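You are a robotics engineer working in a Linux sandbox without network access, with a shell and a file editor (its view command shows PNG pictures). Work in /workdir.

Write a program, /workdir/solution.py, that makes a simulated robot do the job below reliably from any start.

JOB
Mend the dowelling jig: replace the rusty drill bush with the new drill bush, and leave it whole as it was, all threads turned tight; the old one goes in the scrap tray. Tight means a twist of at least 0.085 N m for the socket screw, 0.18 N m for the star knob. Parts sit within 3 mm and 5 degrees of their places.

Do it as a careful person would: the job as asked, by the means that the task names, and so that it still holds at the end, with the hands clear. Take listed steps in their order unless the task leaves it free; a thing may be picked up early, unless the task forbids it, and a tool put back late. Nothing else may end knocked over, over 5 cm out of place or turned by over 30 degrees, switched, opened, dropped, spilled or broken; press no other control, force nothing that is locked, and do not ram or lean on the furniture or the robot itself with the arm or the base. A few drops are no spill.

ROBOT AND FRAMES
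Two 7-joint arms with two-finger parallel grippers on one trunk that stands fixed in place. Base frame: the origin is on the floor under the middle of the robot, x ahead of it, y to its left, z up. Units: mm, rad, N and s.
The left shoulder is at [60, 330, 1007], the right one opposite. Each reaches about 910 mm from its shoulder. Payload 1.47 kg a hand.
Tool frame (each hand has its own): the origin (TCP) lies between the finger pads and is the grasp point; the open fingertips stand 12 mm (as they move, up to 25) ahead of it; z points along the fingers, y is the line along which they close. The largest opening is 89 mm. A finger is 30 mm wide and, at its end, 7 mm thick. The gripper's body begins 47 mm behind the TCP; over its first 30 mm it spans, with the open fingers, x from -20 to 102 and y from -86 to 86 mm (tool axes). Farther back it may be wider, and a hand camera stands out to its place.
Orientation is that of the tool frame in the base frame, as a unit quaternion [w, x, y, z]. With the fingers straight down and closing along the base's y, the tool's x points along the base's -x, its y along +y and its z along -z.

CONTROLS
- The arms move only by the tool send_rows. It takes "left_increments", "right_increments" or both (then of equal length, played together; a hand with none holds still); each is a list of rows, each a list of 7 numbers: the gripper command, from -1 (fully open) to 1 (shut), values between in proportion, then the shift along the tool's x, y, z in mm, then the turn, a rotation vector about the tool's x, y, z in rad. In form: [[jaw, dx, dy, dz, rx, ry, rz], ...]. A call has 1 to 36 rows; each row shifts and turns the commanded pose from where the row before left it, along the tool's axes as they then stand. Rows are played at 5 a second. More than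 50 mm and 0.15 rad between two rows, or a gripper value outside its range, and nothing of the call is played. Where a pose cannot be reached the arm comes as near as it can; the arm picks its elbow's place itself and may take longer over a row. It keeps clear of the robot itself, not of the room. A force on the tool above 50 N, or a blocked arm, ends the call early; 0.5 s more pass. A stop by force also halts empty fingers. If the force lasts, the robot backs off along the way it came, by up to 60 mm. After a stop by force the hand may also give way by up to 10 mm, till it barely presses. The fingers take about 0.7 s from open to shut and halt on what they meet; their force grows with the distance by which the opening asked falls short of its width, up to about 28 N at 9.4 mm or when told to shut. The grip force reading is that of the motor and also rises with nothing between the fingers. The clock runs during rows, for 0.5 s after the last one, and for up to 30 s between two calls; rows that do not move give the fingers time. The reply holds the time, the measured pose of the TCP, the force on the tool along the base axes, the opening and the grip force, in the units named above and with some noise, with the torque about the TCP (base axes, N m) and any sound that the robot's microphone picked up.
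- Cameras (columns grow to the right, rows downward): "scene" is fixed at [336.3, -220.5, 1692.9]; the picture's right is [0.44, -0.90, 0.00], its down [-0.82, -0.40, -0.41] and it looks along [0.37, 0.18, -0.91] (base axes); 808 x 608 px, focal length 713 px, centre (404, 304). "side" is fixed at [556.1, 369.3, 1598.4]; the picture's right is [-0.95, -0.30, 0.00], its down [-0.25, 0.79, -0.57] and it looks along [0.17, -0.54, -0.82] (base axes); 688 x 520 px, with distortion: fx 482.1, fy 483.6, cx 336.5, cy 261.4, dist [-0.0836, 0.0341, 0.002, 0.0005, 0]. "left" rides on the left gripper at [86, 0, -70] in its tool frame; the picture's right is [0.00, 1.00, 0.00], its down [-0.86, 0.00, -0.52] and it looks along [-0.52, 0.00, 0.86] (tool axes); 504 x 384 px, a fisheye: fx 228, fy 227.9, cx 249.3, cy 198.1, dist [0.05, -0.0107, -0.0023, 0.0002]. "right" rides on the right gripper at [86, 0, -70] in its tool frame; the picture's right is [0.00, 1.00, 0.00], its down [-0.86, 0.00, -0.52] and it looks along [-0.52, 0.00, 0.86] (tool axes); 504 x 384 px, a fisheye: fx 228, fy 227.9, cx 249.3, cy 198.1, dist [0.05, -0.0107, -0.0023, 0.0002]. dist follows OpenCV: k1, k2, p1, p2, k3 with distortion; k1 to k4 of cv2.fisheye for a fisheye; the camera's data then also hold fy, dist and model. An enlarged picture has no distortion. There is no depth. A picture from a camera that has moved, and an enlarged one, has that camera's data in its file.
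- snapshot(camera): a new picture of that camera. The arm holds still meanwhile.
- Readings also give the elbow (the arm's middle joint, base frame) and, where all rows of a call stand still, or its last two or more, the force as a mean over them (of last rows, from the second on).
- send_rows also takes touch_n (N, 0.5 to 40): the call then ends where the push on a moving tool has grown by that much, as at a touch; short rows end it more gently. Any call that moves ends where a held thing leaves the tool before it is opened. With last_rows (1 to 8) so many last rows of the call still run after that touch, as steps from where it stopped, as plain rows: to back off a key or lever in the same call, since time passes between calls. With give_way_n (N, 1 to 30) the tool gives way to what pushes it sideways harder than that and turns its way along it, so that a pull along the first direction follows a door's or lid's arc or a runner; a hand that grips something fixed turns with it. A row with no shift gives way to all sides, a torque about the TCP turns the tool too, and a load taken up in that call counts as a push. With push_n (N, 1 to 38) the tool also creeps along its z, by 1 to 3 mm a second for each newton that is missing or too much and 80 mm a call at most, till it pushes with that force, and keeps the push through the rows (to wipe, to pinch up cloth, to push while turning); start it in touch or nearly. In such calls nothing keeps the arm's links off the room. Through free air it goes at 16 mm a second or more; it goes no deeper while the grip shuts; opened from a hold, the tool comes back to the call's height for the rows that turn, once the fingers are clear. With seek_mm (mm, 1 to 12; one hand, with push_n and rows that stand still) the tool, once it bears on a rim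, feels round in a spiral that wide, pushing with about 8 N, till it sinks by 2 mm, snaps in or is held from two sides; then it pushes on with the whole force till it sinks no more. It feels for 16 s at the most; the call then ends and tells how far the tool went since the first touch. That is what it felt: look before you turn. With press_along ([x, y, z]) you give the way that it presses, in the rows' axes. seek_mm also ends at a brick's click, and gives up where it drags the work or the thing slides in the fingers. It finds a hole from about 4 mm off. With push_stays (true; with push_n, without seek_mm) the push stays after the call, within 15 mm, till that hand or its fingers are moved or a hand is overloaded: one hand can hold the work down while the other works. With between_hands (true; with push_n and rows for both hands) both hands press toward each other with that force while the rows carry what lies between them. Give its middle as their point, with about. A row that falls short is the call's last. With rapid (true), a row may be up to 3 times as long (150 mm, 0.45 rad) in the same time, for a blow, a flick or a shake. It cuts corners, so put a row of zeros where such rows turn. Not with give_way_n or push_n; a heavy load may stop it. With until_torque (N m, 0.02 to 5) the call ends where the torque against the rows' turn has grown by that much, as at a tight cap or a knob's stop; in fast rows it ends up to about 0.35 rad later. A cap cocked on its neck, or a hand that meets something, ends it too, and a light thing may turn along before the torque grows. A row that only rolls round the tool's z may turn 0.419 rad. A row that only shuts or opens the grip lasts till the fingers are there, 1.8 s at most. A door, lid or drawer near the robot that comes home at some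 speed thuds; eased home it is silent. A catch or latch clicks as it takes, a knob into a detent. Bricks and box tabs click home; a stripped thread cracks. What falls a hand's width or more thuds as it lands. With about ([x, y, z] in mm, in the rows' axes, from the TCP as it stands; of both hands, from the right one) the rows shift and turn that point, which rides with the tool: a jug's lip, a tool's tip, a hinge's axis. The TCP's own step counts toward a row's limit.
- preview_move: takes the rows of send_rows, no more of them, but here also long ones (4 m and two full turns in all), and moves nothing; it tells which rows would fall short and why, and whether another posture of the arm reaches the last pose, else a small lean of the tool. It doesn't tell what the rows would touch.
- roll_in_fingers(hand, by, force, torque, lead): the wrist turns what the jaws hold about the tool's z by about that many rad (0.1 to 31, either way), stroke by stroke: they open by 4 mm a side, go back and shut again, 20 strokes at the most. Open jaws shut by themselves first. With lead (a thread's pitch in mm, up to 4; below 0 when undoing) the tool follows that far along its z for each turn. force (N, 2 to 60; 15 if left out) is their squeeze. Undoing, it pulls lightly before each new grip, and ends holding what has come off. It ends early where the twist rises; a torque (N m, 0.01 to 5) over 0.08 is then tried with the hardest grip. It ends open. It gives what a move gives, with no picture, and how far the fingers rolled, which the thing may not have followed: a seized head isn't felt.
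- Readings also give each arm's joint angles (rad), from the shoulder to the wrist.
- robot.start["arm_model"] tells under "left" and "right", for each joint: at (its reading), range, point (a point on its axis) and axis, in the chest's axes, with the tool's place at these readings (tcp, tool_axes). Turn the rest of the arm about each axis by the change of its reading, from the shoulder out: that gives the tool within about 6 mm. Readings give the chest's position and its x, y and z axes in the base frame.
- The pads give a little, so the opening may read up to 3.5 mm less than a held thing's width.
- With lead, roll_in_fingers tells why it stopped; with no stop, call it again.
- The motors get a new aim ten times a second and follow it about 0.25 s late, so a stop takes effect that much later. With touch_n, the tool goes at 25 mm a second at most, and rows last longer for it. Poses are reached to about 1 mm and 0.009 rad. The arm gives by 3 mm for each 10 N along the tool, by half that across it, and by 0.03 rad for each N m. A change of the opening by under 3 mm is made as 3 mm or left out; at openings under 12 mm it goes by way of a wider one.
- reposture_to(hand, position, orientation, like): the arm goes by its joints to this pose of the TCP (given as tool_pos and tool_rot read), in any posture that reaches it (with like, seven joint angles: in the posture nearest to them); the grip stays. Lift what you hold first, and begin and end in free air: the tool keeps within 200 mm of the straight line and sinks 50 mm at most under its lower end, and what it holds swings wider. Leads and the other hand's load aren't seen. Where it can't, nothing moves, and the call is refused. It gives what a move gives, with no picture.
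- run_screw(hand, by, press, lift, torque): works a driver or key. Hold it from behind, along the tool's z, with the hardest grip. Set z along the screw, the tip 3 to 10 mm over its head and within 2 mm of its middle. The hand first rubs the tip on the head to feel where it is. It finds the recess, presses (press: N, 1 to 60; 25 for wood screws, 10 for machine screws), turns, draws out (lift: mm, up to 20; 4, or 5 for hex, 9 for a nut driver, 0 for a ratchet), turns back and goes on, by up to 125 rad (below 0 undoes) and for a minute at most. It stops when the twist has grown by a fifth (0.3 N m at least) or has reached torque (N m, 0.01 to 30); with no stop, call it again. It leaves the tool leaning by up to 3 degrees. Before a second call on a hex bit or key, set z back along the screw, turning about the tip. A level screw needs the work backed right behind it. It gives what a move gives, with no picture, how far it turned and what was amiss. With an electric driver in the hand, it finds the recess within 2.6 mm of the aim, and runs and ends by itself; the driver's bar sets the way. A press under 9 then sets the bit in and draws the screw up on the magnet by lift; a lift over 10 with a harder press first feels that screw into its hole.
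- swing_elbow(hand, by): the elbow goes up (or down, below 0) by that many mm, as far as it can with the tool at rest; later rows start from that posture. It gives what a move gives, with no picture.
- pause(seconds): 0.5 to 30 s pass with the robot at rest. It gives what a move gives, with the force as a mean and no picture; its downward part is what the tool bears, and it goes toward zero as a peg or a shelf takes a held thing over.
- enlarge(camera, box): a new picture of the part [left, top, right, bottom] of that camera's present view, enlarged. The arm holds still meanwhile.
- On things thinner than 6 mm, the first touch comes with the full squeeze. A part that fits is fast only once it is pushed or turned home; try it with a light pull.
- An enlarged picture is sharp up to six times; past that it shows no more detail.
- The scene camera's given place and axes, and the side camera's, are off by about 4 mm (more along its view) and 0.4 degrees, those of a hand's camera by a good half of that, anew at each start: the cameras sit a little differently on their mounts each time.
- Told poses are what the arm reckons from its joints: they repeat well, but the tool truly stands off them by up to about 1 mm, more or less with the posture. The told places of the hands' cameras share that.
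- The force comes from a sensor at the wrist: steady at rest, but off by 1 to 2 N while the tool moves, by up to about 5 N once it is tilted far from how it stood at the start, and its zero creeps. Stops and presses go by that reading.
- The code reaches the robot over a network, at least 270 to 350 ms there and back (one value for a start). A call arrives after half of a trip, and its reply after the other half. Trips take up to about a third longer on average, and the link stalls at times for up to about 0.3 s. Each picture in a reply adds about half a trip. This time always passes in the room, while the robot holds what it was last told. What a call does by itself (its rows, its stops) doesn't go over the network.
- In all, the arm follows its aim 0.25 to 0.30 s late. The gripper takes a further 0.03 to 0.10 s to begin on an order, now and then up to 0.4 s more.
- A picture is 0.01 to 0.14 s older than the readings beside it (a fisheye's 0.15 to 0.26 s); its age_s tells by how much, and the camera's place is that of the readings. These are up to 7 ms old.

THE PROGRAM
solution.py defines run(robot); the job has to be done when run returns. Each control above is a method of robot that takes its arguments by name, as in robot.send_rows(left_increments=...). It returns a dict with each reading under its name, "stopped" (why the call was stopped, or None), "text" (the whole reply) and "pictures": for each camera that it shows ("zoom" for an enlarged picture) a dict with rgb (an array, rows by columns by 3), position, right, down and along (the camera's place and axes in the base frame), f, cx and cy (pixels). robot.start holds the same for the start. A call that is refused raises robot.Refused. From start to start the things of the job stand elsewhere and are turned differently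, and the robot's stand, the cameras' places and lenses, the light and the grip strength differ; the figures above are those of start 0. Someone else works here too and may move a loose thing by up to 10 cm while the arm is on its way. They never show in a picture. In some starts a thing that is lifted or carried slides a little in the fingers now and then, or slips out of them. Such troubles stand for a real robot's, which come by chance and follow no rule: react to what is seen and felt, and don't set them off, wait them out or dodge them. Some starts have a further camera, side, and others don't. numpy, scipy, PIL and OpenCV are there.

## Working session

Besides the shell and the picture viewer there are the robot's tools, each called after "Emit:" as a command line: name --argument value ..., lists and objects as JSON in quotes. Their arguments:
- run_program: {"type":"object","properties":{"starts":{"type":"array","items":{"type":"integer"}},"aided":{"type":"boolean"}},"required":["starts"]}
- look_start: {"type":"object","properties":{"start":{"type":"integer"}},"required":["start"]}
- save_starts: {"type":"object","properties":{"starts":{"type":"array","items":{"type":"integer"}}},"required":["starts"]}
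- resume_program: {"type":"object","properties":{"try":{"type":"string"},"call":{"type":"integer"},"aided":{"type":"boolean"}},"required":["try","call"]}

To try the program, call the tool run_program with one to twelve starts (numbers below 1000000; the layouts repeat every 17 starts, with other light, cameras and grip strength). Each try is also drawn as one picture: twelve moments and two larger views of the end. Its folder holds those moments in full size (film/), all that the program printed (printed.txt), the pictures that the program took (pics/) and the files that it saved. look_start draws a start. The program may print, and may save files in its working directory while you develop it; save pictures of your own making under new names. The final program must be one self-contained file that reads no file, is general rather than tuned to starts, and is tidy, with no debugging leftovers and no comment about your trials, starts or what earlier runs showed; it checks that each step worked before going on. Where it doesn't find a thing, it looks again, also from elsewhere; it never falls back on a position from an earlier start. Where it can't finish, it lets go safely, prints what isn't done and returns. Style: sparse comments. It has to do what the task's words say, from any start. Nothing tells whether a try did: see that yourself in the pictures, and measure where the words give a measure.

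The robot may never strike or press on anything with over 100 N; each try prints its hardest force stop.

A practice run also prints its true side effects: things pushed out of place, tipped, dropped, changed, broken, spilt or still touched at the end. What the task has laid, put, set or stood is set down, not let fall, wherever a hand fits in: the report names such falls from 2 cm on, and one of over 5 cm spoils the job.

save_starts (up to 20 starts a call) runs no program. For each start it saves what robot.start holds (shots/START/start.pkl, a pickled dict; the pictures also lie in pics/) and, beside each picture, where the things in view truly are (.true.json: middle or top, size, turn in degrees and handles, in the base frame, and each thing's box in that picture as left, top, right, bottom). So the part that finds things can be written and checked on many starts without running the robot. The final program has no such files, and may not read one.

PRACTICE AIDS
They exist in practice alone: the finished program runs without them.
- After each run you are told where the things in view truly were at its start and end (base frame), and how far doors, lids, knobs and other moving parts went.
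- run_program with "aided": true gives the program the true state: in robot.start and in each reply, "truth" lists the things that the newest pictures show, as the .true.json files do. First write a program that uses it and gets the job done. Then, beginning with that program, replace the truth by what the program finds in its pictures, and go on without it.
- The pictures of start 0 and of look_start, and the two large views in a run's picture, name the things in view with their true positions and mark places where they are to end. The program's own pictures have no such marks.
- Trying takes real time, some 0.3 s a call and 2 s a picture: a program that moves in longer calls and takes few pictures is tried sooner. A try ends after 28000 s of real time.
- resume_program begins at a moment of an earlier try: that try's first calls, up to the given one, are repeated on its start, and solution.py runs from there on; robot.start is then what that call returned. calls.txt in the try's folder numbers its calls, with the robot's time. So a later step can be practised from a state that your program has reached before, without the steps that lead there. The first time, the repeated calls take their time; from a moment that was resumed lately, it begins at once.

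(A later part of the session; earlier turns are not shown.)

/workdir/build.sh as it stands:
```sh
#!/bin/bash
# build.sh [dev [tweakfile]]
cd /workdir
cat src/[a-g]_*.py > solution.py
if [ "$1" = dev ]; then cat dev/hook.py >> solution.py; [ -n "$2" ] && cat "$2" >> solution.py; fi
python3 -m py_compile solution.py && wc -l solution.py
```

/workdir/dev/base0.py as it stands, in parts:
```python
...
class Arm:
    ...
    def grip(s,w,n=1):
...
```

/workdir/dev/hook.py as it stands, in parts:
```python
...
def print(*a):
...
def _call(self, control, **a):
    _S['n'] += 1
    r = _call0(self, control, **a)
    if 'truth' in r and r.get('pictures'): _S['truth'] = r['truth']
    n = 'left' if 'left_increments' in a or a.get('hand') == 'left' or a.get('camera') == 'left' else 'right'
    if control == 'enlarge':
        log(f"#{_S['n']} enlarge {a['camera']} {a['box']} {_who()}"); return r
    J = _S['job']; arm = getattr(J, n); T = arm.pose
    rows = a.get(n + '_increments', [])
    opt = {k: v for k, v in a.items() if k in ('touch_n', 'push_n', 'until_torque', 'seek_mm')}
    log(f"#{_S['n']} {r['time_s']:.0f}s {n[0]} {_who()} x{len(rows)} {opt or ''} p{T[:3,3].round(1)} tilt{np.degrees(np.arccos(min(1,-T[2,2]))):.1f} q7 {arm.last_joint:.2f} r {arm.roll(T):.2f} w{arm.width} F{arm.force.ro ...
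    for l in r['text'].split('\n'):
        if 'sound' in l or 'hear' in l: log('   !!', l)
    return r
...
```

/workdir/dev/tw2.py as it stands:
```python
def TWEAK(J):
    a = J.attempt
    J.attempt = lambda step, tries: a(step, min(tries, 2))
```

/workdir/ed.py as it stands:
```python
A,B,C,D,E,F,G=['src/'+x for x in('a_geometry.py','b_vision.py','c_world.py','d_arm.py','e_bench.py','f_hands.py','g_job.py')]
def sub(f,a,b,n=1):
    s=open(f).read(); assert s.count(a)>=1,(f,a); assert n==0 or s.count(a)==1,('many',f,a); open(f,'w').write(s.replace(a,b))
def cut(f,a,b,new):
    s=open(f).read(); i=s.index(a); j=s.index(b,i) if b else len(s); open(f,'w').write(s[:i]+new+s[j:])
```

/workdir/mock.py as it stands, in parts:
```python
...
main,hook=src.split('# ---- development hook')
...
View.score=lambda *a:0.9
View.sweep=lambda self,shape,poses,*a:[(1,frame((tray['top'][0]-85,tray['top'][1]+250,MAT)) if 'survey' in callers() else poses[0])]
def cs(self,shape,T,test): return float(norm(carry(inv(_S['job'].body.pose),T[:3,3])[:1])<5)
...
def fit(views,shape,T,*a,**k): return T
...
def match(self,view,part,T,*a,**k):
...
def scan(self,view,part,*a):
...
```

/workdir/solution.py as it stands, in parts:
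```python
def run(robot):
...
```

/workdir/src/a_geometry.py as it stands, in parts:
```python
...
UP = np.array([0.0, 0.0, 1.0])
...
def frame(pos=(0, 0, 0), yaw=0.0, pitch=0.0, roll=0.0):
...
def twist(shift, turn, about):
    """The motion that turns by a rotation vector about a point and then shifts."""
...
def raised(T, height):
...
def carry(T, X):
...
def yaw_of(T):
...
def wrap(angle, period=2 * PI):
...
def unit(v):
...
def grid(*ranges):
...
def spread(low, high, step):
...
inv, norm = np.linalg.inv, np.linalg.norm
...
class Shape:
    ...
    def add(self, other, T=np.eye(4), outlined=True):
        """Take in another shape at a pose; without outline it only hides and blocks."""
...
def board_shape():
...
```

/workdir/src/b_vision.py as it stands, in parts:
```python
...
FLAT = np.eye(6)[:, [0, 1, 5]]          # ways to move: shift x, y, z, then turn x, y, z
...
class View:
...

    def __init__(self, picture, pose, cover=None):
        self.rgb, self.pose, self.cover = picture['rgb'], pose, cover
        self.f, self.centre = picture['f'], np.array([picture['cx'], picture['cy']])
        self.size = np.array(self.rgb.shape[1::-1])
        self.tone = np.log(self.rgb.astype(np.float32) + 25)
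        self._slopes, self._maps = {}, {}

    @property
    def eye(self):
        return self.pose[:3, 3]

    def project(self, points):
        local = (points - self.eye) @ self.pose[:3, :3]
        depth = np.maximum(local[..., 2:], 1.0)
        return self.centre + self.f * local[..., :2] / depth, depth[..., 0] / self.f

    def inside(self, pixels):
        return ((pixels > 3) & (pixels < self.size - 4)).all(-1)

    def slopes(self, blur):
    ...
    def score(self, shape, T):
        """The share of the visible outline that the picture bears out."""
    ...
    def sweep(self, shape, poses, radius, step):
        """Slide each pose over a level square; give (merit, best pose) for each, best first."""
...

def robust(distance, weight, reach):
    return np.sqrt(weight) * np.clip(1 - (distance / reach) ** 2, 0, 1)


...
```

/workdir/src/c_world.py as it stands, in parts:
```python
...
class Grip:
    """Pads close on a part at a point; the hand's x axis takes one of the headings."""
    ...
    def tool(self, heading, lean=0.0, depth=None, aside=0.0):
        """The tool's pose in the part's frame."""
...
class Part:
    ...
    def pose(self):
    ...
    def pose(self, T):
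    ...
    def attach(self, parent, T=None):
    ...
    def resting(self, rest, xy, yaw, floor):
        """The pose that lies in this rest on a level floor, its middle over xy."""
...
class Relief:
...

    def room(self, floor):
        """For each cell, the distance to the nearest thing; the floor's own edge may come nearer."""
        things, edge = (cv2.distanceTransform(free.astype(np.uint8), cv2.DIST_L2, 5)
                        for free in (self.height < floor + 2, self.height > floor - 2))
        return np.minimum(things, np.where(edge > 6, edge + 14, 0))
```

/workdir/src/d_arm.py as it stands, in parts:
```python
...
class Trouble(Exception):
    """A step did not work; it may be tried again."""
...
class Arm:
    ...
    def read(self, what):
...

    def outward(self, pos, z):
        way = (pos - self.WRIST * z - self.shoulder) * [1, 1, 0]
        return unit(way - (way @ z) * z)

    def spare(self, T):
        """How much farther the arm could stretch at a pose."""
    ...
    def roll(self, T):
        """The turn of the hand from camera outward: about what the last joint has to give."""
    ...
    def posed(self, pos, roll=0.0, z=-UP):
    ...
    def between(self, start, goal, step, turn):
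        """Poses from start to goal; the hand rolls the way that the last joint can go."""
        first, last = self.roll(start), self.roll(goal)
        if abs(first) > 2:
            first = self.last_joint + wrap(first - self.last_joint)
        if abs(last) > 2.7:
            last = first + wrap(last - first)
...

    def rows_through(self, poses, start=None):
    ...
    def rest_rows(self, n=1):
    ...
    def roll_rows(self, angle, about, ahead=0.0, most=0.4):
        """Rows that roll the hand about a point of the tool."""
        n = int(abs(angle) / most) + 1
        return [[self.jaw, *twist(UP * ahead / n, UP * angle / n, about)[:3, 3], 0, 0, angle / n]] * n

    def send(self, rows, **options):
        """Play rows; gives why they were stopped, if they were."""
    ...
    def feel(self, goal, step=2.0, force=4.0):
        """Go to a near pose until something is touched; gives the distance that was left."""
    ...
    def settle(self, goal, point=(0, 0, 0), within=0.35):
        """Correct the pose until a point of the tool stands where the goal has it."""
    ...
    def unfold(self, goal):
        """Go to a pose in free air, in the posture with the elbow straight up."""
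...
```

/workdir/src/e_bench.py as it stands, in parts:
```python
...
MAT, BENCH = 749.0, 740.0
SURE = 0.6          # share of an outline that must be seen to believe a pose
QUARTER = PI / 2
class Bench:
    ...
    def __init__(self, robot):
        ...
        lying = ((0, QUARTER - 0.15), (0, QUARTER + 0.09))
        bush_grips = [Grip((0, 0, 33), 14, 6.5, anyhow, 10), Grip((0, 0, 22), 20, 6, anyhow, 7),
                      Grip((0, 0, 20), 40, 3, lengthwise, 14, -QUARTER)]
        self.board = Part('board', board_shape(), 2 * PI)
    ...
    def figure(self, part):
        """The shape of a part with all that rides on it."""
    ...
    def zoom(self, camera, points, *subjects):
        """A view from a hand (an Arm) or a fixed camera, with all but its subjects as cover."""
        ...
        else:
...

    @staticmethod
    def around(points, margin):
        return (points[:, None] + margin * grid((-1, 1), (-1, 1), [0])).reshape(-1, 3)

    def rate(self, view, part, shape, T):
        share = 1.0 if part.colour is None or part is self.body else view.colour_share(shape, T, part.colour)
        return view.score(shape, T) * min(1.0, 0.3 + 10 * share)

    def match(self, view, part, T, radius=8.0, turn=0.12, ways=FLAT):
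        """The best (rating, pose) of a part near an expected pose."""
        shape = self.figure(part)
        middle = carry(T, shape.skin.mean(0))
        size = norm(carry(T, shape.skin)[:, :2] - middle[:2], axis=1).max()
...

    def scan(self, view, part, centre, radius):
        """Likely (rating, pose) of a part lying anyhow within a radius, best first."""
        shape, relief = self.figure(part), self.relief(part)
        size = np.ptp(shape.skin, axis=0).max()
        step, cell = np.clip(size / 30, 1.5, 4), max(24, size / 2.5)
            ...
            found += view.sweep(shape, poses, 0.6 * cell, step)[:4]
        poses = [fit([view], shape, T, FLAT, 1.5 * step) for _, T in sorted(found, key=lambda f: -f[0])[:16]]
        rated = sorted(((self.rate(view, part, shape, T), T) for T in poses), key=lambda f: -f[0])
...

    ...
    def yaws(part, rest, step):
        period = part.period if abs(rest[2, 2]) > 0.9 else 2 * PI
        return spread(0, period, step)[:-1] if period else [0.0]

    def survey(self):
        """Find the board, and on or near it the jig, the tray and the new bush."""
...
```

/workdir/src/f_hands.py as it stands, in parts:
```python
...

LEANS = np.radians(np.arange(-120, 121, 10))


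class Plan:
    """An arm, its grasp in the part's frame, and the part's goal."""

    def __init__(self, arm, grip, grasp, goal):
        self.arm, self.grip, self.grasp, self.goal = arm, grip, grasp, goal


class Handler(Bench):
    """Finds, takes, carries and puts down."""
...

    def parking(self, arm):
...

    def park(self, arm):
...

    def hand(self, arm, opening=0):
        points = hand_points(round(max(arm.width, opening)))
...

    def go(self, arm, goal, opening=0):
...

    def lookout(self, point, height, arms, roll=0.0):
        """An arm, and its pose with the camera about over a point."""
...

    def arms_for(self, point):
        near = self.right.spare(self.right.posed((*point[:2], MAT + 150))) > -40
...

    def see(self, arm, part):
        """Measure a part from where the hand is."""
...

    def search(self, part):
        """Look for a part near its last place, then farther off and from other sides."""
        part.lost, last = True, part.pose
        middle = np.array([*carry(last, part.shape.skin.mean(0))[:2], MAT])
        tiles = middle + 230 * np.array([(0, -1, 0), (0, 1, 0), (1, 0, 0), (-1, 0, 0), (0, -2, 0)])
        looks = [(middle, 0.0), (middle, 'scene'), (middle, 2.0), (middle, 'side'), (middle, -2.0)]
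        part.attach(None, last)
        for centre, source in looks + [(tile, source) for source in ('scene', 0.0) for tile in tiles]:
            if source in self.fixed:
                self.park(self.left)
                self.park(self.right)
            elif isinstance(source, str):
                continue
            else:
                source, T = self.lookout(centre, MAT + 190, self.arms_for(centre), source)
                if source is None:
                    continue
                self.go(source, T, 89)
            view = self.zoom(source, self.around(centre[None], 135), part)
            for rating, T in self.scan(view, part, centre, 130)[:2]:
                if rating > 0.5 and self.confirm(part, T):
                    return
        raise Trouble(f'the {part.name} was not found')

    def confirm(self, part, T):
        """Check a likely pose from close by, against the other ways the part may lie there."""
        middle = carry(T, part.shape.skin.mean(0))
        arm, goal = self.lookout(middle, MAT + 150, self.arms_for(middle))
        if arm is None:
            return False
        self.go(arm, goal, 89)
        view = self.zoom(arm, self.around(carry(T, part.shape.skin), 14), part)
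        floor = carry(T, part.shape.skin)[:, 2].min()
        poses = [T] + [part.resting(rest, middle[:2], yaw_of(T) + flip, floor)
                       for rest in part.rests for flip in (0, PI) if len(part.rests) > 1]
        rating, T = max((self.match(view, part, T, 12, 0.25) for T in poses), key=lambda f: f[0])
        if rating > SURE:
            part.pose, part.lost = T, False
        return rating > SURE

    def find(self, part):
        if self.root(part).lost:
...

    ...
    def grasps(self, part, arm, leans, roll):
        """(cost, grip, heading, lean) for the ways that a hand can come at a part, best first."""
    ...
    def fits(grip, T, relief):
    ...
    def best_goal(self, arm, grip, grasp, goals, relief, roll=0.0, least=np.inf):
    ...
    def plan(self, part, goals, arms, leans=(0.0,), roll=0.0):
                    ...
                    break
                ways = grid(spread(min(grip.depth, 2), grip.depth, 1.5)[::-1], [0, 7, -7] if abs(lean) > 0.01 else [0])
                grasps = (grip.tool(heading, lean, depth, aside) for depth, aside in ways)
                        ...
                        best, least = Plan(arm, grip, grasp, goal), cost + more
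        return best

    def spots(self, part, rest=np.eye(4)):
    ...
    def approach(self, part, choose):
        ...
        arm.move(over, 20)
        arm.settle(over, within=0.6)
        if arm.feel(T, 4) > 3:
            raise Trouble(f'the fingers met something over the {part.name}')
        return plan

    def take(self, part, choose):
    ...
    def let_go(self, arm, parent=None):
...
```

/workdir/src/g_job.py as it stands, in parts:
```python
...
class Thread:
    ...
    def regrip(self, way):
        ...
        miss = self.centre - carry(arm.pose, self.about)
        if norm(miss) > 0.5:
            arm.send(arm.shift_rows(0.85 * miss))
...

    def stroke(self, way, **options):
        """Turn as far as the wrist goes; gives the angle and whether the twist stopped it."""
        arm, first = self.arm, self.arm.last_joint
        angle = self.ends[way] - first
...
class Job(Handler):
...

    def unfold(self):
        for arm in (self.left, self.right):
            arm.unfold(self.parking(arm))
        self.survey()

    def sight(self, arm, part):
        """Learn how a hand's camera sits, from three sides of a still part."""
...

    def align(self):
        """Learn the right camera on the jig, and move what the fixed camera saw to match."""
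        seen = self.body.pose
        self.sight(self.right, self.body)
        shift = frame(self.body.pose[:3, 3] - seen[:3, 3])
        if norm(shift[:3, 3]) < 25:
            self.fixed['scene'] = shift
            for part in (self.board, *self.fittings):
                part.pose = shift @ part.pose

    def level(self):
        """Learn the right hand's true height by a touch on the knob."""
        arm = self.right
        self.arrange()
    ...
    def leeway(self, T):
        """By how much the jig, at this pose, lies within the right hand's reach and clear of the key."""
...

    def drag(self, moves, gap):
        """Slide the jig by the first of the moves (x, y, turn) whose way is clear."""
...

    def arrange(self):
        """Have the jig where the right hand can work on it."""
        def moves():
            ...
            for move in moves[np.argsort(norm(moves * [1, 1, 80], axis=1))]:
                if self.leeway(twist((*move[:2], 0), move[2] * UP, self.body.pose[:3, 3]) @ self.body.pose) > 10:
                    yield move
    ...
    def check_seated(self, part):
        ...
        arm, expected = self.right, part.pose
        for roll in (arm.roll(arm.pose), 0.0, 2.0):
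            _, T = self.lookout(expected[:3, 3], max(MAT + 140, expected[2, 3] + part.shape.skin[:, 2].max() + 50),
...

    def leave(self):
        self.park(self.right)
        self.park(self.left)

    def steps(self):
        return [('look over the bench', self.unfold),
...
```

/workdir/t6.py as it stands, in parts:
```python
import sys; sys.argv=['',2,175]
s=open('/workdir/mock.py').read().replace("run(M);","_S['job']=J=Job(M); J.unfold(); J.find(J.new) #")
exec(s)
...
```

View /workdir/m.png

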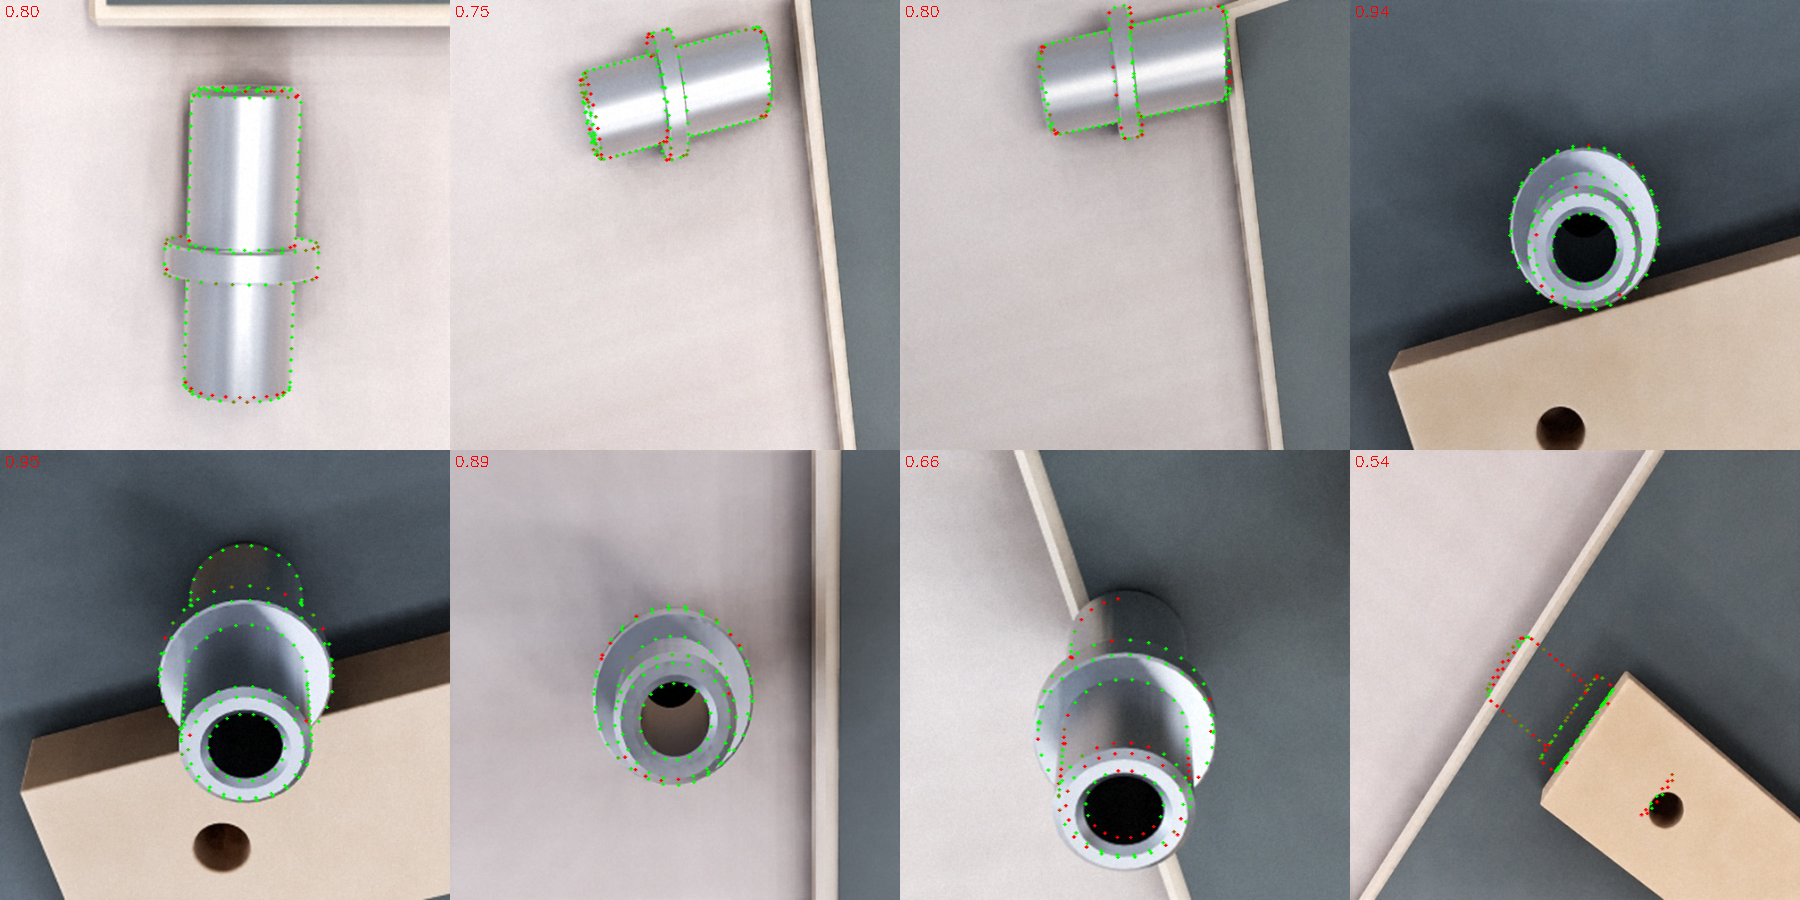

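```bash
cd /workdir; python3 - <<'E'
exec(open('ed.py').read())
# arm
cut(D,"    @property\n    def last_joint","    def outward",'''    @property
    def turn(self):
        return self.roll(self.pose)

''')
sub(D,"""            first = self.last_joint + wrap(first - self.last_joint)
""","""            joint = self.side * self.read('joint angles')[6]
            first = joint + wrap(first - joint)
""")
sub(D,"n = int(abs(angle) / most) + 1\n","n = int(max(abs(angle) / most, np.hypot(angle * norm(about[:2]), ahead) / 1.85)) + 1\n")
sub(G,"arm.last_joint","arm.turn",0)
sub(G,"self.arm.last_joint","self.arm.turn",0) if "self.arm.last_joint" in open(G).read() else None
sub(G,"arm.roll(arm.pose)","arm.turn",0)
sub(G,"if norm(miss) > 0.5:","if norm(miss) > 0.8:")
sub('dev/hook.py',"q7 {arm.last_joint:.2f} ","")
# relief
cut(C,"    def room(self, floor):",None,'''    def room(self, floor):
        """For each cell, the signed distance to the nearest thing; the floor's own edge may come nearer."""
        free = self.height < floor + 2
        outside, inside, edge = (cv2.distanceTransform(cells.astype(np.uint8), cv2.DIST_L2, 5)
                                 for cells in (free, ~free, self.height > floor - 2))
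        return np.minimum(outside - inside, np.where(edge > 6, edge + 14, edge - 7))
''')
# bench
sub(E,'''        bush_grips = [Grip((0, 0, 33), 14, 6.5, anyhow, 10), Grip((0, 0, 22), 20, 6, anyhow, 7),
                      Grip((0, 0, 20), 40, 3, lengthwise, 14, -QUARTER)]''','''        bush_grips = [Grip((0, 0, 33), 14, 6.5, anyhow, 8), Grip((0, 0, 22), 20, 6, anyhow, 7),
                      Grip((0, 0, 20), 40, 5, lengthwise, 14, -QUARTER), Grip((0, 0, 7), 14, 5, anyhow[::2], 8)]''')
sub(E,"shape, relief = self.figure(part), self.relief(part)\n","shape, relief = self.figure(part), self.relief(part, self.key)\n")
cut(E,"        poses = [fit([view], shape, T, FLAT, 1.5 * step)","    @staticmethod\n    def yaws",'''        found = [(merit, T) for merit, T in found if relief.buried(carry(T, shape.skin), MAT + 5) < 0.12]
        poses = [fit([view], shape, T, FLAT, 1.5 * step) for _, T in distinct(found, shape, 4)[:24]]
        return distinct([(self.rate(view, part, shape, T), T) for T in poses], shape, 1)

''')
sub(C,"    def room(self, floor):",'''    def buried(self, points, floor):
        """The share of the points that lie within things higher than a floor."""
        under = self.under(points)
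        return ((under > floor) & (points[:, 2] < under - 3)).mean()

    def room(self, floor):''')
sub(B,"def robust(",'''def distinct(rated, shape, most):
    """The (rating, pose) pairs, best first, with only so many at one place."""
    kept, middle = [], shape.skin.mean(0)
    for rating, T in sorted(rated, key=lambda f: -f[0]):
        if sum(norm(carry(T, middle) - carry(F, middle)) < 18 for _, F in kept) < most:
            kept.append((rating, T))
    return kept


def robust(''')
cut(E,"    def survey(self):",None,'''    def locate_board(self):
        """The board's pose, and the fixed camera that shows it."""
        middle, shape = np.array([720, -100, MAT]), board_shape()
        for part, at in self.fittings.items():
            shape.add(part.shape, frame(at))
        for camera in self.fixed:
            view = self.zoom(camera, self.around(middle[None], 420), *self.parts)
            found = view.sweep(shape, [frame(middle, yaw) for yaw in spread(-0.3, 0.3, 0.025)], 240, 6)
            T = fit([view], shape, found[0][1], FLAT, 9)
            if view.score(shape, T) > 0.35:
                return T, camera
        raise Trouble('the board was not found')

    def place_board(self, T):
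        self.board.pose = T
        for part, at in self.fittings.items():
            part.pose = T @ frame(at)

    def follow_board(self):
        """If the board has slid, take all that stands on it to have gone along."""
        old, (new, _) = self.board.pose, self.locate_board()
        if norm(carry(new, self.board.shape.skin) - carry(old, self.board.shape.skin), axis=1).max() > 6:
            for part in self.parts:
                if part.parent is None and (abs(carry(inv(old), part.pose[:3, 3])[:2]) < [155, 320]).all():
                    part.pose = new @ inv(old) @ part.pose

    def survey(self):
        """Find the board and the jig on it."""
        T, camera = self.locate_board()
        self.place_board(T)
        self.body.pose, self.new.pose = T, T @ frame((45, 290, 0))
        self.body.lost = self.new.lost = True
        view = self.zoom(camera, carry(T, self.board.shape.skin), self.body)
        for rating, T in self.scan(view, self.body, T[:3, 3], 340)[:1]:
            if rating > SURE:
                self.body.pose, self.body.lost = T, False
''')
# hands
sub(F,"LEANS = np.radians(np.arange(-120, 121, 10))","LEANS = np.radians(np.arange(-180, 180, 10))")
cut(F,"    def lookout(","    def arms_for",'''    @staticmethod
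    def lookout(point, height, arms, roll=0.0, back=60):
        """An arm, and its pose for a look at a point with the fingers about so far short of it."""
        for short, lean in sorted(grid(spread(-40, 200, 20), (0, 0.36)), key=lambda w: abs(w[0] - back) + 130 * w[1]):
            for arm in arms:
                pos = carry(arm.posed((*point[:2], height), roll), (-short, 0, 0))
                T = arm.posed(pos, roll, unit(lean * arm.outward(pos, -UP) - UP))
                if arm.spare(T) > 15 and norm((pos - arm.shoulder)[:2]) > 470 + 250 * lean:
                    return arm, T
        return None, None

''')
cut(F,"    def search(","    def find(",'''    def search(self, part):
        """Look for a part near its last place, then farther off and from other sides."""
        part.attach(None)
        part.lost = True
        self.leave()
        self.follow_board()
        middle = np.array([*carry(part.pose, part.shape.skin.mean(0))[:2], MAT])
        tiles = middle + 230 * np.array([(0, -1, 0), (0, 1, 0), (1, 0, 0), (-1, 0, 0), (0, -2, 0)])
        looks = [(middle, source) for source in ('scene', 0.0, 'side', 2.0, -2.0)]
        for centre, source in looks + [(tile, source) for source in ('scene', 0.0) for tile in tiles]:
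            if source in self.fixed:
                self.leave()
            elif isinstance(source, str):
                continue
            else:
                source, T = self.lookout(centre, MAT + 230, self.arms_for(centre), source, 0)
                if source is None:
                    continue
                self.go(source, T, 89)
            view = self.zoom(source, self.around(centre[None], 130), part)
            for rating, T in self.scan(view, part, centre, 130)[:2]:
                if rating > 0.5 and self.confirm(part, T):
                    return
        raise Trouble(f'the {part.name} was not found')

    def confirm(self, part, T):
        """Check a likely pose from close by and aslant, against the other ways the part may lie there."""
        points = carry(T, part.shape.skin)
        middle, floors = points.mean(0), {points[:, 2].min()}
        arm, goal = self.lookout(middle, MAT + 150, self.arms_for(middle), back=0)
        if arm is None:
            return False
        self.go(arm, goal, 89)
        view = self.zoom(arm, self.around(points, 14), part)
        if min(floors) < MAT + 1:
            floors = set(self.relief(part).under(self.around(middle[None], 14)).clip(max=MAT))
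        poses = [raised(T, floor - points[:, 2].min()) for floor in floors]
        poses += [part.resting(rest, middle[:2], yaw, floor) for floor in floors for rest in part.rests
                  for yaw in self.yaws(part, rest, 0.8) + yaw_of(T) if len(part.rests) > 1]
        rating, T = max((self.match(view, part, T, 12, 0.4) for T in poses), key=lambda f: f[0])
        if rating > SURE:
            part.pose, part.lost = T, False
        return rating > SURE

''')
sub(E,"else [0.0]\n","else np.zeros(1)\n")
sub(F,'''    def hand(self, arm''','''    def leave(self):
        self.park(self.right)
        self.park(self.left)

    def hand(self, arm''')
sub(G,'''    def leave(self):
        self.park(self.right)
        self.park(self.left)

''','')
cut(F,"                ways = grid(spread(min(grip.depth, 2)","        return best\n",'''                ways = grid(spread(min(grip.depth, 3.5), grip.depth, 1)[::-1], [0, 7, -7] if abs(lean) > 0.01 else [0])
                for depth, aside in ways:
                    grasp = grip.tool(heading, lean, depth, aside)
                    if self.fits(grip, part.pose @ grasp, relief):
                        cost += min(grip.depth - depth, 4) / 2
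                        more, goal = self.best_goal(arm, grip, grasp, goals, relief, roll, least - cost)
                        if goal is not None:
                            best, least = Plan(arm, grip, grasp, goal, grip.depth - depth), cost + more
                        break
''')
cut(F,"class Plan:","class Handler",'''class Plan:
    """An arm, its grasp in the part's frame, the part's goal, and by how much the grasp is too shallow."""

    def __init__(self, arm, grip, grasp, goal, shallow):
        self.arm, self.grip, self.grasp, self.goal, self.shallow = arm, grip, grasp, goal, shallow


''')
sub(F,'''        arm.settle(over, within=0.6)
        if arm.feel(T, 4) > 3:
''','''        arm.settle(over, within=max(0.7, (plan.grip.opening - plan.grip.width) / 9))
        deeper = min(plan.shallow, 3)
        if arm.feel(T @ frame((0, 0, deeper)), 2.5 if deeper else 4) > deeper + 2.5:
''')
# job
cut(G,"    def unfold(self):","    def sight(",'''    def unfold(self):
        for arm in (self.left, self.right):
            arm.unfold(self.parking(arm))
        self.survey()

''')
cut(G,"    def align(self):","    def level(self)",'''    def align(self):
        """Learn the right hand's camera on the jig, and the fixed cameras from it."""
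        body = self.body
        self.sight(self.right, body)
        self.leave()
        for camera in self.fixed:
            view = self.zoom(camera, self.around(carry(body.pose, body.shape.skin), 45), body)
            rating, T = self.match(view, body, body.pose, 24, 0.04)
            if rating > SURE:
                self.fixed[camera] = body.pose @ inv(T) @ self.fixed[camera]
        self.place_board(self.locate_board()[0])

''')
cut(G,"    def drag(self, moves, gap):","    def arrange(self)",'''    def slid(self, move):
        """The jig's pose after a move (x, y, turn)."""
        return twist((*move[:2], 0), move[2] * UP, self.body.pose[:3, 3]) @ self.body.pose

    def drag(self, moves, gap):
        """Slide the jig by the first of the moves whose way is clear."""
        body = self.body

        def move_to(T, first):
            return np.array([*(T - first)[:2, 3], wrap(yaw_of(T) - yaw_of(first))])

        def choose():
            relief = self.relief(body)
            room, foot = relief.room(MAT), body.shape.skin[body.shape.skin[:, 2] < 1]

            def free(move):
                return room[relief.cells(carry(self.slid(move), foot))].min()
            now = free(np.zeros(3))
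            clear = (move for move in moves() if all(free(move * k) >= min(gap, now + 2 * k * gap - 1)
                                                     for k in np.linspace(1, 0.125, 8)))
            goals = [(0.3 * i, self.slid(move)) for i, move in zip(range(40), clear)]
            return self.plan(body, goals, [self.right, self.left])
        plan = self.take(body, choose)
        arm, first, move = plan.arm, body.pose, move_to(plan.goal, body.pose)
        route = [self.slid(move * k) @ inv(body.offset) for k in spread(0, 1, 5 / norm(move * [1, 1, 100]))[1:]]
        stopped = arm.send(arm.rows_through(route) + arm.rest_rows(3), touch_n=8)
        self.dragged += move_to(body.pose, first)
        self.let_go(arm)
        self.see(arm, body)
        if stopped:
            self.leave()
            self.follow_board()
            raise Trouble('the jig does not slide freely')

''')
sub(G,"if self.leeway(twist((*move[:2], 0), move[2] * UP, self.body.pose[:3, 3]) @ self.body.pose) > 10:","if self.leeway(self.slid(move)) > 10:")
E
grep -n "last_joint" src/*.py dev/*.py; ./build.sh dev dev/tw2.py; for i in 0 2 8 13; do python3 mock.py $i | tail -3; done; grep "plan new\|plan jig" /tmp/mock{2,8}/log.txt
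```

```text
1940 solution.py
#378 The jig is mended.
0 sim time 797.3999999999996 calls 378 dragged [0. 0. 0.]
#33   there is no way to take the new bush
#33 Not done: fetch the new bush, take the knob off, take the stop bar off, undo the screws, take the keeper plate off, tell the rusty bush, scrap the rusty bush, fit the new bush, fit the keeper plate, run the screws down, tighten the screws, put the key back, fit the stop bar, fit and tighten the knob, slide the jig back, take the hands away.
2 sim time 78.84999999999998 calls 34 dragged [0. 0. 0.]
#25   there is no way to take the jig
#25 Not done: feel the height of the jig, fetch the new bush, take the knob off, take the stop bar off, undo the screws, take the keeper plate off, tell the rusty bush, scrap the rusty bush, fit the new bush, fit the keeper plate, run the screws down, tighten the screws, put the key back, fit the stop bar, fit and tighten the knob, slide the jig back, take the hands away.
8 sim time 62.10000000000001 calls 26 dragged [0. 0. 0.]
#380 The jig is mended.
13 sim time 796.8999999999996 calls 380 dragged [0. 0. 0.]
/tmp/mock2/log.txt:     plan new bush NONE 1.5s
/tmp/mock2/log.txt:     plan new bush NONE 1.0s
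/tmp/mock2/log.txt:     plan new bush NONE 1.1s
/tmp/mock2/log.txt:     plan new bush NONE 1.0s
/tmp/mock8/log.txt:     plan jig NONE 0.0s
/tmp/mock8/log.txt:     plan jig NONE 0.0s
```

```bash
cd /workdir; python3 mock.py 2 180 | tail -2|cut -c1-100;  grep "plan new\|plan jig" /tmp/mock2/log.txt; cat > /tmp/t1.py <<'E'
import sys; sys.argv=['x','8']
src=open('/workdir/mock.py').read().replace("run(M);","J=_S['job']=Job(M);J.unfold();0 and")
exec(src)
body=J.body; relief=J.relief(body); room=relief.room(MAT); foot=body.shape.skin[body.shape.skin[:,2]<1]
for m in ([-20,-110,0],[-10,-130,0]):
  for k in np.linspace(0,1,9):
    T=J.slid(np.array(m)*k)
    builtins.print(k,room[relief.cells(carry(T,foot))].min(),J.leeway(T))
builtins.print(J.grasps(body,J.right,(0.,),0))
E
python3 /tmp/t1.py
```

```text
#33 Not done: fetch the new bush, take the knob off, take the stop bar off, undo the screws, take th
2 sim time 78.84999999999998 calls 34 dragged [0. 0. 0.]
     plan new bush NONE 0.9s
     plan new bush NONE 0.7s
     plan new bush NONE 0.9s
     plan new bush NONE 0.8s
0.0 -1.0 -61.77825034502757
0.125 7.9907 -51.899878807191044
0.25 14.193798 -42.154638809492326
0.375 20.999996 -32.54790226846876
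0.5 31.559694 -23.08525133565786
0.625 33.0 -13.772481522142925
0.75 30.0 -4.6156039524710195
0.875 28.0 4.379153409229161
1.0 25.0 13.205345732340788
0.0 -1.0 -61.77825034502757
0.125 10.187599 -51.529136124390675
0.25 19.578297 -41.49897875767647
0.375 29.787594 -31.69688227269978
0.5 40.0 -22.13223774305095
0.625 39.0 -12.814712216316593
0.75 38.0 -3.754234000225665
0.875 37.0 5.039026070685509
1.0 35.0 13.554677756133401
[(np.float64(3.314146300492726), <__main__.Grip object at 0x7fcd908bd150>, np.float64(3.141592653589793), np.float64(0.0))]
```

```bash
cd /workdir; tail -12 /tmp/mock8/log.txt | cut -c1-200; cat >> /tmp/t1.py <<'E'
p0=Handler.plan
def pl(self,part,goals,*a,**k):
    builtins.print(len(goals),[g[1][:2,3] for g in goals[:3]]); return p0(self,part,goals,*a,**k)
Handler.plan=pl
J.arrange()
E
python3 /tmp/t1.py | tail -5
```

```text
#1 4s l unfold<unfold<<module><<module> x0  p[579.9 540.2 980. ] tilt0.0 r 0.00 w88.7 F[0. 0. 0.] Tz0 
#2 8s r unfold<unfold<<module><<module> x0  p[ 579.9 -539.8  980. ] tilt0.0 r -0.00 w88.7 F[0. 0. 0.] Tz0 
#3 enlarge scene [94, 0, 771, 608] _zoom<locate_board<survey<unfold
#4 enlarge scene [206, 68, 642, 503] _zoom<survey<unfold<<module>
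     scan[1] jig 0.90 c[648.   53.  782.5] yaw -130.0 tilt 0.0 0.0s
0.75 38.0 -3.754234000225665
0.875 37.0 5.039026070685509
1.0 35.0 13.554677756133401
[(np.float64(3.314146300492726), <__main__.Grip object at 0x7f1e36ec1150>, np.float64(3.141592653589793), np.float64(0.0))]
40 [array([618., -27.]), array([628., -37.]), array([618., -37.])]
```

```bash
cd /workdir; sed -i "s/if 'survey' in callers() else poses\[0\]/if 'locate_board' in callers() else poses[0]/" mock.py; python3 mock.py 2 180 | tail -2|cut -c1-100; python3 mock.py 8 | tail -2|cut -c1-100; grep "plan new\|plan jig" /tmp/mock{2,8}/log.txt
```

```text
#390 The jig is mended.
2 sim time 843.3499999999989 calls 390 dragged [0. 0. 0.]
#400 The jig is mended.
8 sim time 866.45 calls 400 dragged [-15.01 -39.99   0.1 ]
/tmp/mock2/log.txt:     plan new bush NONE 1.0s
/tmp/mock2/log.txt:     plan new bush left w14 at [832. 158. 773.] slope 22 roll 1.51 -> [655. -48. 782.] slope 22 roll -0.60 0.7s
/tmp/mock2/log.txt:     plan new bush right w14 at [645. -40. 779.] slope 41 roll 0.74 -> [670. -31. 792.] slope 40 roll -1.86 2.6s
/tmp/mock2/log.txt:     plan new bush right w14 at [685. -40. 800.] slope 0 roll -0.00 -> [685. -40. 800.] slope 0 roll -0.00 0.0s
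/tmp/mock2/log.txt:     plan new bush right w14 at [685. -40. 800.] slope 0 roll -0.00 -> [ 698. -213.  810.] slope 0 roll -0.08 0.4s
/tmp/mock2/log.txt:     plan new bush right w14 at [685. -40. 800.] slope 0 roll -0.00 -> [ 698. -213.  810.] slope 0 roll -0.08 0.4s
/tmp/mock8/log.txt:     plan jig right w56 at [621.  21. 790.] slope 0 roll -0.31 -> [598. -64. 790.] slope 0 roll -0.61 0.0s
/tmp/mock8/log.txt:     plan new bush NONE 0.0s
/tmp/mock8/log.txt:     plan new bush left w14 at [763. 216. 800.] slope 10 roll -0.01 -> [572. 121. 800.] slope 10 roll 0.03 1.6s
/tmp/mock8/log.txt:     plan new bush right w14 at [575. 120. 800.] slope 0 roll 0.00 -> [575. 120. 800.] slope 0 roll 0.00 0.0s
/tmp/mock8/log.txt:     plan new bush right w14 at [575. 120. 800.] slope 0 roll 0.00 -> [609. -22. 810.] slope 0 roll 0.49 0.6s
/tmp/mock8/log.txt:     plan new bush right w14 at [575. 120. 800.] slope 0 roll 0.00 -> [609. -22. 810.] slope 0 roll 0.49 0.6s
/tmp/mock8/log.txt:     plan jig right w56 at [638.  10. 790.] slope 0 roll -0.54 -> [657.  48. 790.] slope 0 roll -0.41 0.0s
```

Emit:
run_program --starts '[0,2,8,13]' --aided true

```text
start 0: the program ran to its end; ended at 587 s after 226 calls; force stops 0; side effects: none; picture: runs/016_start0/film.png
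truly, at the start (base frame, mm): dowelling jig body middle [637.0, -106.0, 782.0], turned -43.0 degrees; drill bush middle [607.0, -91.0, 779.0], turned -43.0 degrees; drill bush middle [662.0, 167.0, 769.0], turned -64.0 degrees; drill bush middle [654.0, -135.0, 779.0], turned -43.0 degrees; keeper plate middle [637.0, -106.0, 792.0], turned -43.0 degrees; stop bar middle [649.0, -93.0, 801.0], turned -43.0 degrees; socket screw middle [589.0, -74.0, 786.0], turned -43.0 degrees; socket screw middle [672.0, -152.0, 786.0], turned -43.0 degrees; star knob middle [649.0, -93.0, 820.0], turned -43.0 degrees; rusty drill bush middle [630.0, -113.0, 779.0], turned -43.0 degrees; scrap tray top [790.0, -350.0, 753.0], turned -90.0 degrees; tee handle hex key middle [633.0, -349.0, 810.0], turned -90.0 degrees; jig repair job board middle [705.0, -100.0, 767.0], turned -90.0 degrees
truly, at the end (base frame, mm): dowelling jig body middle [634.0, -102.0, 782.0], turned -41.0 degrees; drill bush middle [603.0, -88.0, 779.0], turned -44.0 degrees; drill bush middle [576.0, 130.0, 769.0], turned -62.0 degrees; drill bush middle [651.0, -130.0, 779.0], turned -41.0 degrees; keeper plate middle [675.0, -20.0, 758.0], turned -41.0 degrees; stop bar middle [615.0, -179.0, 757.0], turned -43.0 degrees; socket screw middle [623.0, 9.0, 762.0], turned -103.0 degrees; socket screw middle [711.0, -66.0, 762.0], turned -54.0 degrees; star knob middle [725.0, -178.0, 760.0], turned 17.0 degrees; rusty drill bush middle [627.0, -109.0, 779.0], turned -42.0 degrees; scrap tray top [790.0, -350.0, 753.0], turned -90.0 degrees; tee handle hex key middle [634.0, -349.0, 810.0], turned -90.0 degrees; buffing cloth middle [728.0, -659.0, 759.0], its own corners [[616.0, -683.0, 741.0],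 [723.0, -680.0, 741.0], [851.0, -581.0, 741.0], [709.0, -714.0, 762.0]], 20% lying open; scrap tray middle [790.0, -350.0, 760.0], turned -90.0 degrees
#216   the fingers met something over the rusty bush
#223   the fingers met something over the rusty bush
#225 Not done: scrap the rusty bush, fit the new bush, fit the keeper plate, run the screws down, tighten the screws, put the key back, fit the stop bar, fit and tighten the knob, slide the jig back, take the hands away.

start 2: the program ran to its end; ended at 177 s after 48 calls; force stops 0; side effects: none; picture: runs/016_start2/film.png
truly, at the start (base frame, mm): dowelling jig body middle [704.0, -205.0, 782.0], turned -40.0 degrees; drill bush middle [673.0, -192.0, 779.0], turned -40.0 degrees; drill bush middle [840.0, 148.0, 749.0], turned 22.0 degrees; drill bush middle [722.0, -233.0, 779.0], turned -40.0 degrees; keeper plate middle [704.0, -205.0, 792.0], turned -40.0 degrees; stop bar middle [715.0, -192.0, 801.0], turned -40.0 degrees; socket screw middle [654.0, -176.0, 786.0], turned -40.0 degrees; socket screw middle [741.0, -249.0, 786.0], turned -40.0 degrees; star knob middle [715.0, -192.0, 820.0], turned -40.0 degrees; rusty drill bush middle [698.0, -213.0, 779.0], turned -40.0 degrees; scrap tray top [790.0, -450.0, 753.0], turned -90.0 degrees; tee handle hex key middle [633.0, -449.0, 810.0], turned -90.0 degrees
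truly, at the end (base frame, mm): dowelling jig body middle [704.0, -205.0, 782.0], turned -40.0 degrees; drill bush middle [673.0, -192.0, 779.0], turned -40.0 degrees; drill bush middle [839.0, 148.0, 749.0], turned 23.0 degrees; drill bush middle [722.0, -233.0, 779.0], turned -40.0 degrees; keeper plate middle [704.0, -205.0, 792.0], turned -40.0 degrees; stop bar middle [715.0, -192.0, 801.0], turned -40.0 degrees; socket screw middle [654.0, -176.0, 786.0], turned -40.0 degrees; socket screw middle [741.0, -249.0, 786.0], turned -40.0 degrees; star knob middle [715.0, -192.0, 820.0], turned -40.0 degrees; rusty drill bush middle [698.0, -213.0, 779.0], turned -40.0 degrees; scrap tray top [790.0, -450.0, 753.0], turned -90.0 degrees; tee handle hex key middle [633.0, -449.0, 810.0], turned -90.0 degrees; scrap tray middle [790.0, -450.0, 760.0], turned -90.0 degrees; buffing cloth middle [728.0, -759.0, 759.0], its own corners [[616.0, -783.0, 741.0], [723.0, -780.0, 741.0], [851.0, -681.0, 741.0], [709.0, -814.0, 762.0]], 20% lying open; jig repair job board middle [705.0, -200.0, 767.0], turned -90.0 degrees
#38   the fingers closed to 18.8 mm on the new bush
#45   the fingers closed to 18.8 mm on the new bush
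#47 Not done: fetch the new bush, take the knob off, take the stop bar off, undo the screws, take the keeper plate off, tell the rusty bush, scrap the rusty bush, fit the new bush, fit the keeper plate, run the screws down, tighten the screws, put the key back, fit the stop bar, fit and tighten the knob, slide the jig back, take the hands away.

start 8: the program ran to its end; ended at 343 s after 114 calls; force stops 1, the hardest at 61 N; side effects: none; picture: runs/016_start8/film.png
truly, at the start (base frame, mm): dowelling jig body middle [648.0, 53.0, 782.0], turned -130.0 degrees; drill bush middle [660.0, 84.0, 779.0], turned -130.0 degrees; drill bush middle [766.0, 215.0, 769.0], turned -169.0 degrees; drill bush middle [619.0, 35.0, 779.0], turned -130.0 degrees; keeper plate middle [648.0, 53.0, 792.0], turned -130.0 degrees; stop bar middle [661.0, 43.0, 801.0], turned -130.0 degrees; socket screw middle [677.0, 103.0, 786.0], turned -130.0 degrees; socket screw middle [603.0, 16.0, 786.0], turned -130.0 degrees; star knob middle [661.0, 42.0, 820.0], turned -130.0 degrees; rusty drill bush middle [640.0, 60.0, 779.0], turned -130.0 degrees; scrap tray top [790.0, -350.0, 753.0], turned -90.0 degrees; tee handle hex key middle [636.0, -349.0, 810.0], turned -90.0 degrees; jig repair job board middle [705.0, -100.0, 767.0], turned -90.0 degrees
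truly, at the end (base frame, mm): dowelling jig body middle [618.0, -17.0, 782.0], turned -104.0 degrees; drill bush middle [616.0, 17.0, 779.0], turned -104.0 degrees; drill bush middle [578.0, 116.0, 769.0], turned 172.0 degrees; drill bush middle [601.0, -46.0, 779.0], turned -104.0 degrees; keeper plate middle [618.0, -17.0, 792.0], turned -104.0 degrees; stop bar middle [635.0, -21.0, 801.0], turned -104.0 degrees; socket screw middle [622.0, 41.0, 786.0], turned -104.0 degrees; socket screw middle [595.0, -70.0, 786.0], turned -104.0 degrees; star knob middle [584.0, 39.0, 763.0], turned 45.0 degrees; rusty drill bush middle [608.0, -15.0, 779.0], turned -104.0 degrees; scrap tray top [790.0, -350.0, 753.0], turned -90.0 degrees; tee handle hex key middle [637.0, -349.0, 810.0], turned -90.0 degrees; buffing cloth middle [728.0, -659.0, 759.0], its own corners [[616.0, -683.0, 741.0], [723.0, -680.0, 741.0], [851.0, -581.0, 741.0], [709.0, -714.0, 762.0]], 20% lying open; scrap tray middle [790.0, -350.0, 760.0], turned -90.0 degrees
#37   the jig does not slide freely
#102   the right arm did not get there (None)
#103   the right arm did not get there (stopped in row 2 (right hand): the force on the tool passed its limit at 61 N (the readings are from after the stop); the commanded pose is now the measured one)
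#104   the right arm did not get there (None)
#113   the star knob left the fingers
#113 Not done: take the knob off, take the stop bar off, undo the screws, take the keeper plate off, tell the rusty bush, scrap the rusty bush, fit the new bush, fit the keeper plate, run the screws down, tighten the screws, put the key back, fit the stop bar, fit and tighten the knob, slide the jig back, take the hands away.

start 13: the program ran to its end; ended at 177 s after 49 calls; force stops 0; side effects: none; picture: runs/016_start13/film.png
truly, at the start (base frame, mm): dowelling jig body middle [689.0, -113.0, 782.0], turned -95.0 degrees; drill bush middle [682.0, -80.0, 779.0], turned -95.0 degrees; drill bush middle [791.0, 289.0, 760.0], turned -161.0 degrees; drill bush middle [677.0, -144.0, 779.0], turned -95.0 degrees; keeper plate middle [689.0, -113.0, 792.0], turned -95.0 degrees; stop bar middle [706.0, -115.0, 801.0], turned -95.0 degrees; socket screw middle [684.0, -56.0, 786.0], turned -95.0 degrees; socket screw middle [675.0, -169.0, 786.0], turned -95.0 degrees; star knob middle [706.0, -115.0, 820.0], turned -95.0 degrees; rusty drill bush middle [679.0, -112.0, 779.0], turned -95.0 degrees; scrap tray top [790.0, -300.0, 753.0], turned -90.0 degrees; tee handle hex key middle [633.0, -299.0, 810.0], turned -90.0 degrees; jig repair job board middle [705.0, -50.0, 767.0], turned -90.0 degrees
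truly, at the end (base frame, mm): dowelling jig body middle [686.0, -104.0, 782.0], turned -95.0 degrees; drill bush middle [679.0, -71.0, 779.0], turned -95.0 degrees; drill bush middle [791.0, 289.0, 760.0], turned -161.0 degrees; drill bush middle [673.0, -135.0, 779.0], turned -95.0 degrees; keeper plate middle [686.0, -104.0, 792.0], turned -95.0 degrees; stop bar middle [703.0, -105.0, 801.0], turned -95.0 degrees; socket screw middle [681.0, -46.0, 786.0], turned -95.0 degrees; socket screw middle [671.0, -160.0, 786.0], turned -95.0 degrees; star knob middle [703.0, -105.0, 820.0], turned -95.0 degrees; rusty drill bush middle [676.0, -103.0, 779.0], turned -95.0 degrees; scrap tray top [790.0, -300.0, 753.0], turned -90.0 degrees; buffing cloth middle [728.0, -609.0, 759.0], its own corners [[616.0, -633.0, 741.0], [723.0, -630.0, 741.0], [851.0, -531.0, 741.0], [709.0, -664.0, 762.0]], 20% lying open; tee handle hex key middle [633.0, -299.0, 810.0], turned -90.0 degrees; scrap tray middle [790.0, -300.0, 760.0], turned -90.0 degrees
#38   the jig does not slide freely
#49   the jig does not slide freely
#49 Not done: feel the height of the jig, fetch the new bush, take the knob off, take the stop bar off, undo the screws, take the keeper plate off, tell the rusty bush, scrap the rusty bush, fit the new bush, fit the keeper plate, run the screws down, tighten the screws, put the key back, fit the stop bar, fit and tighten the knob, slide the jig back, take the hands away.
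```

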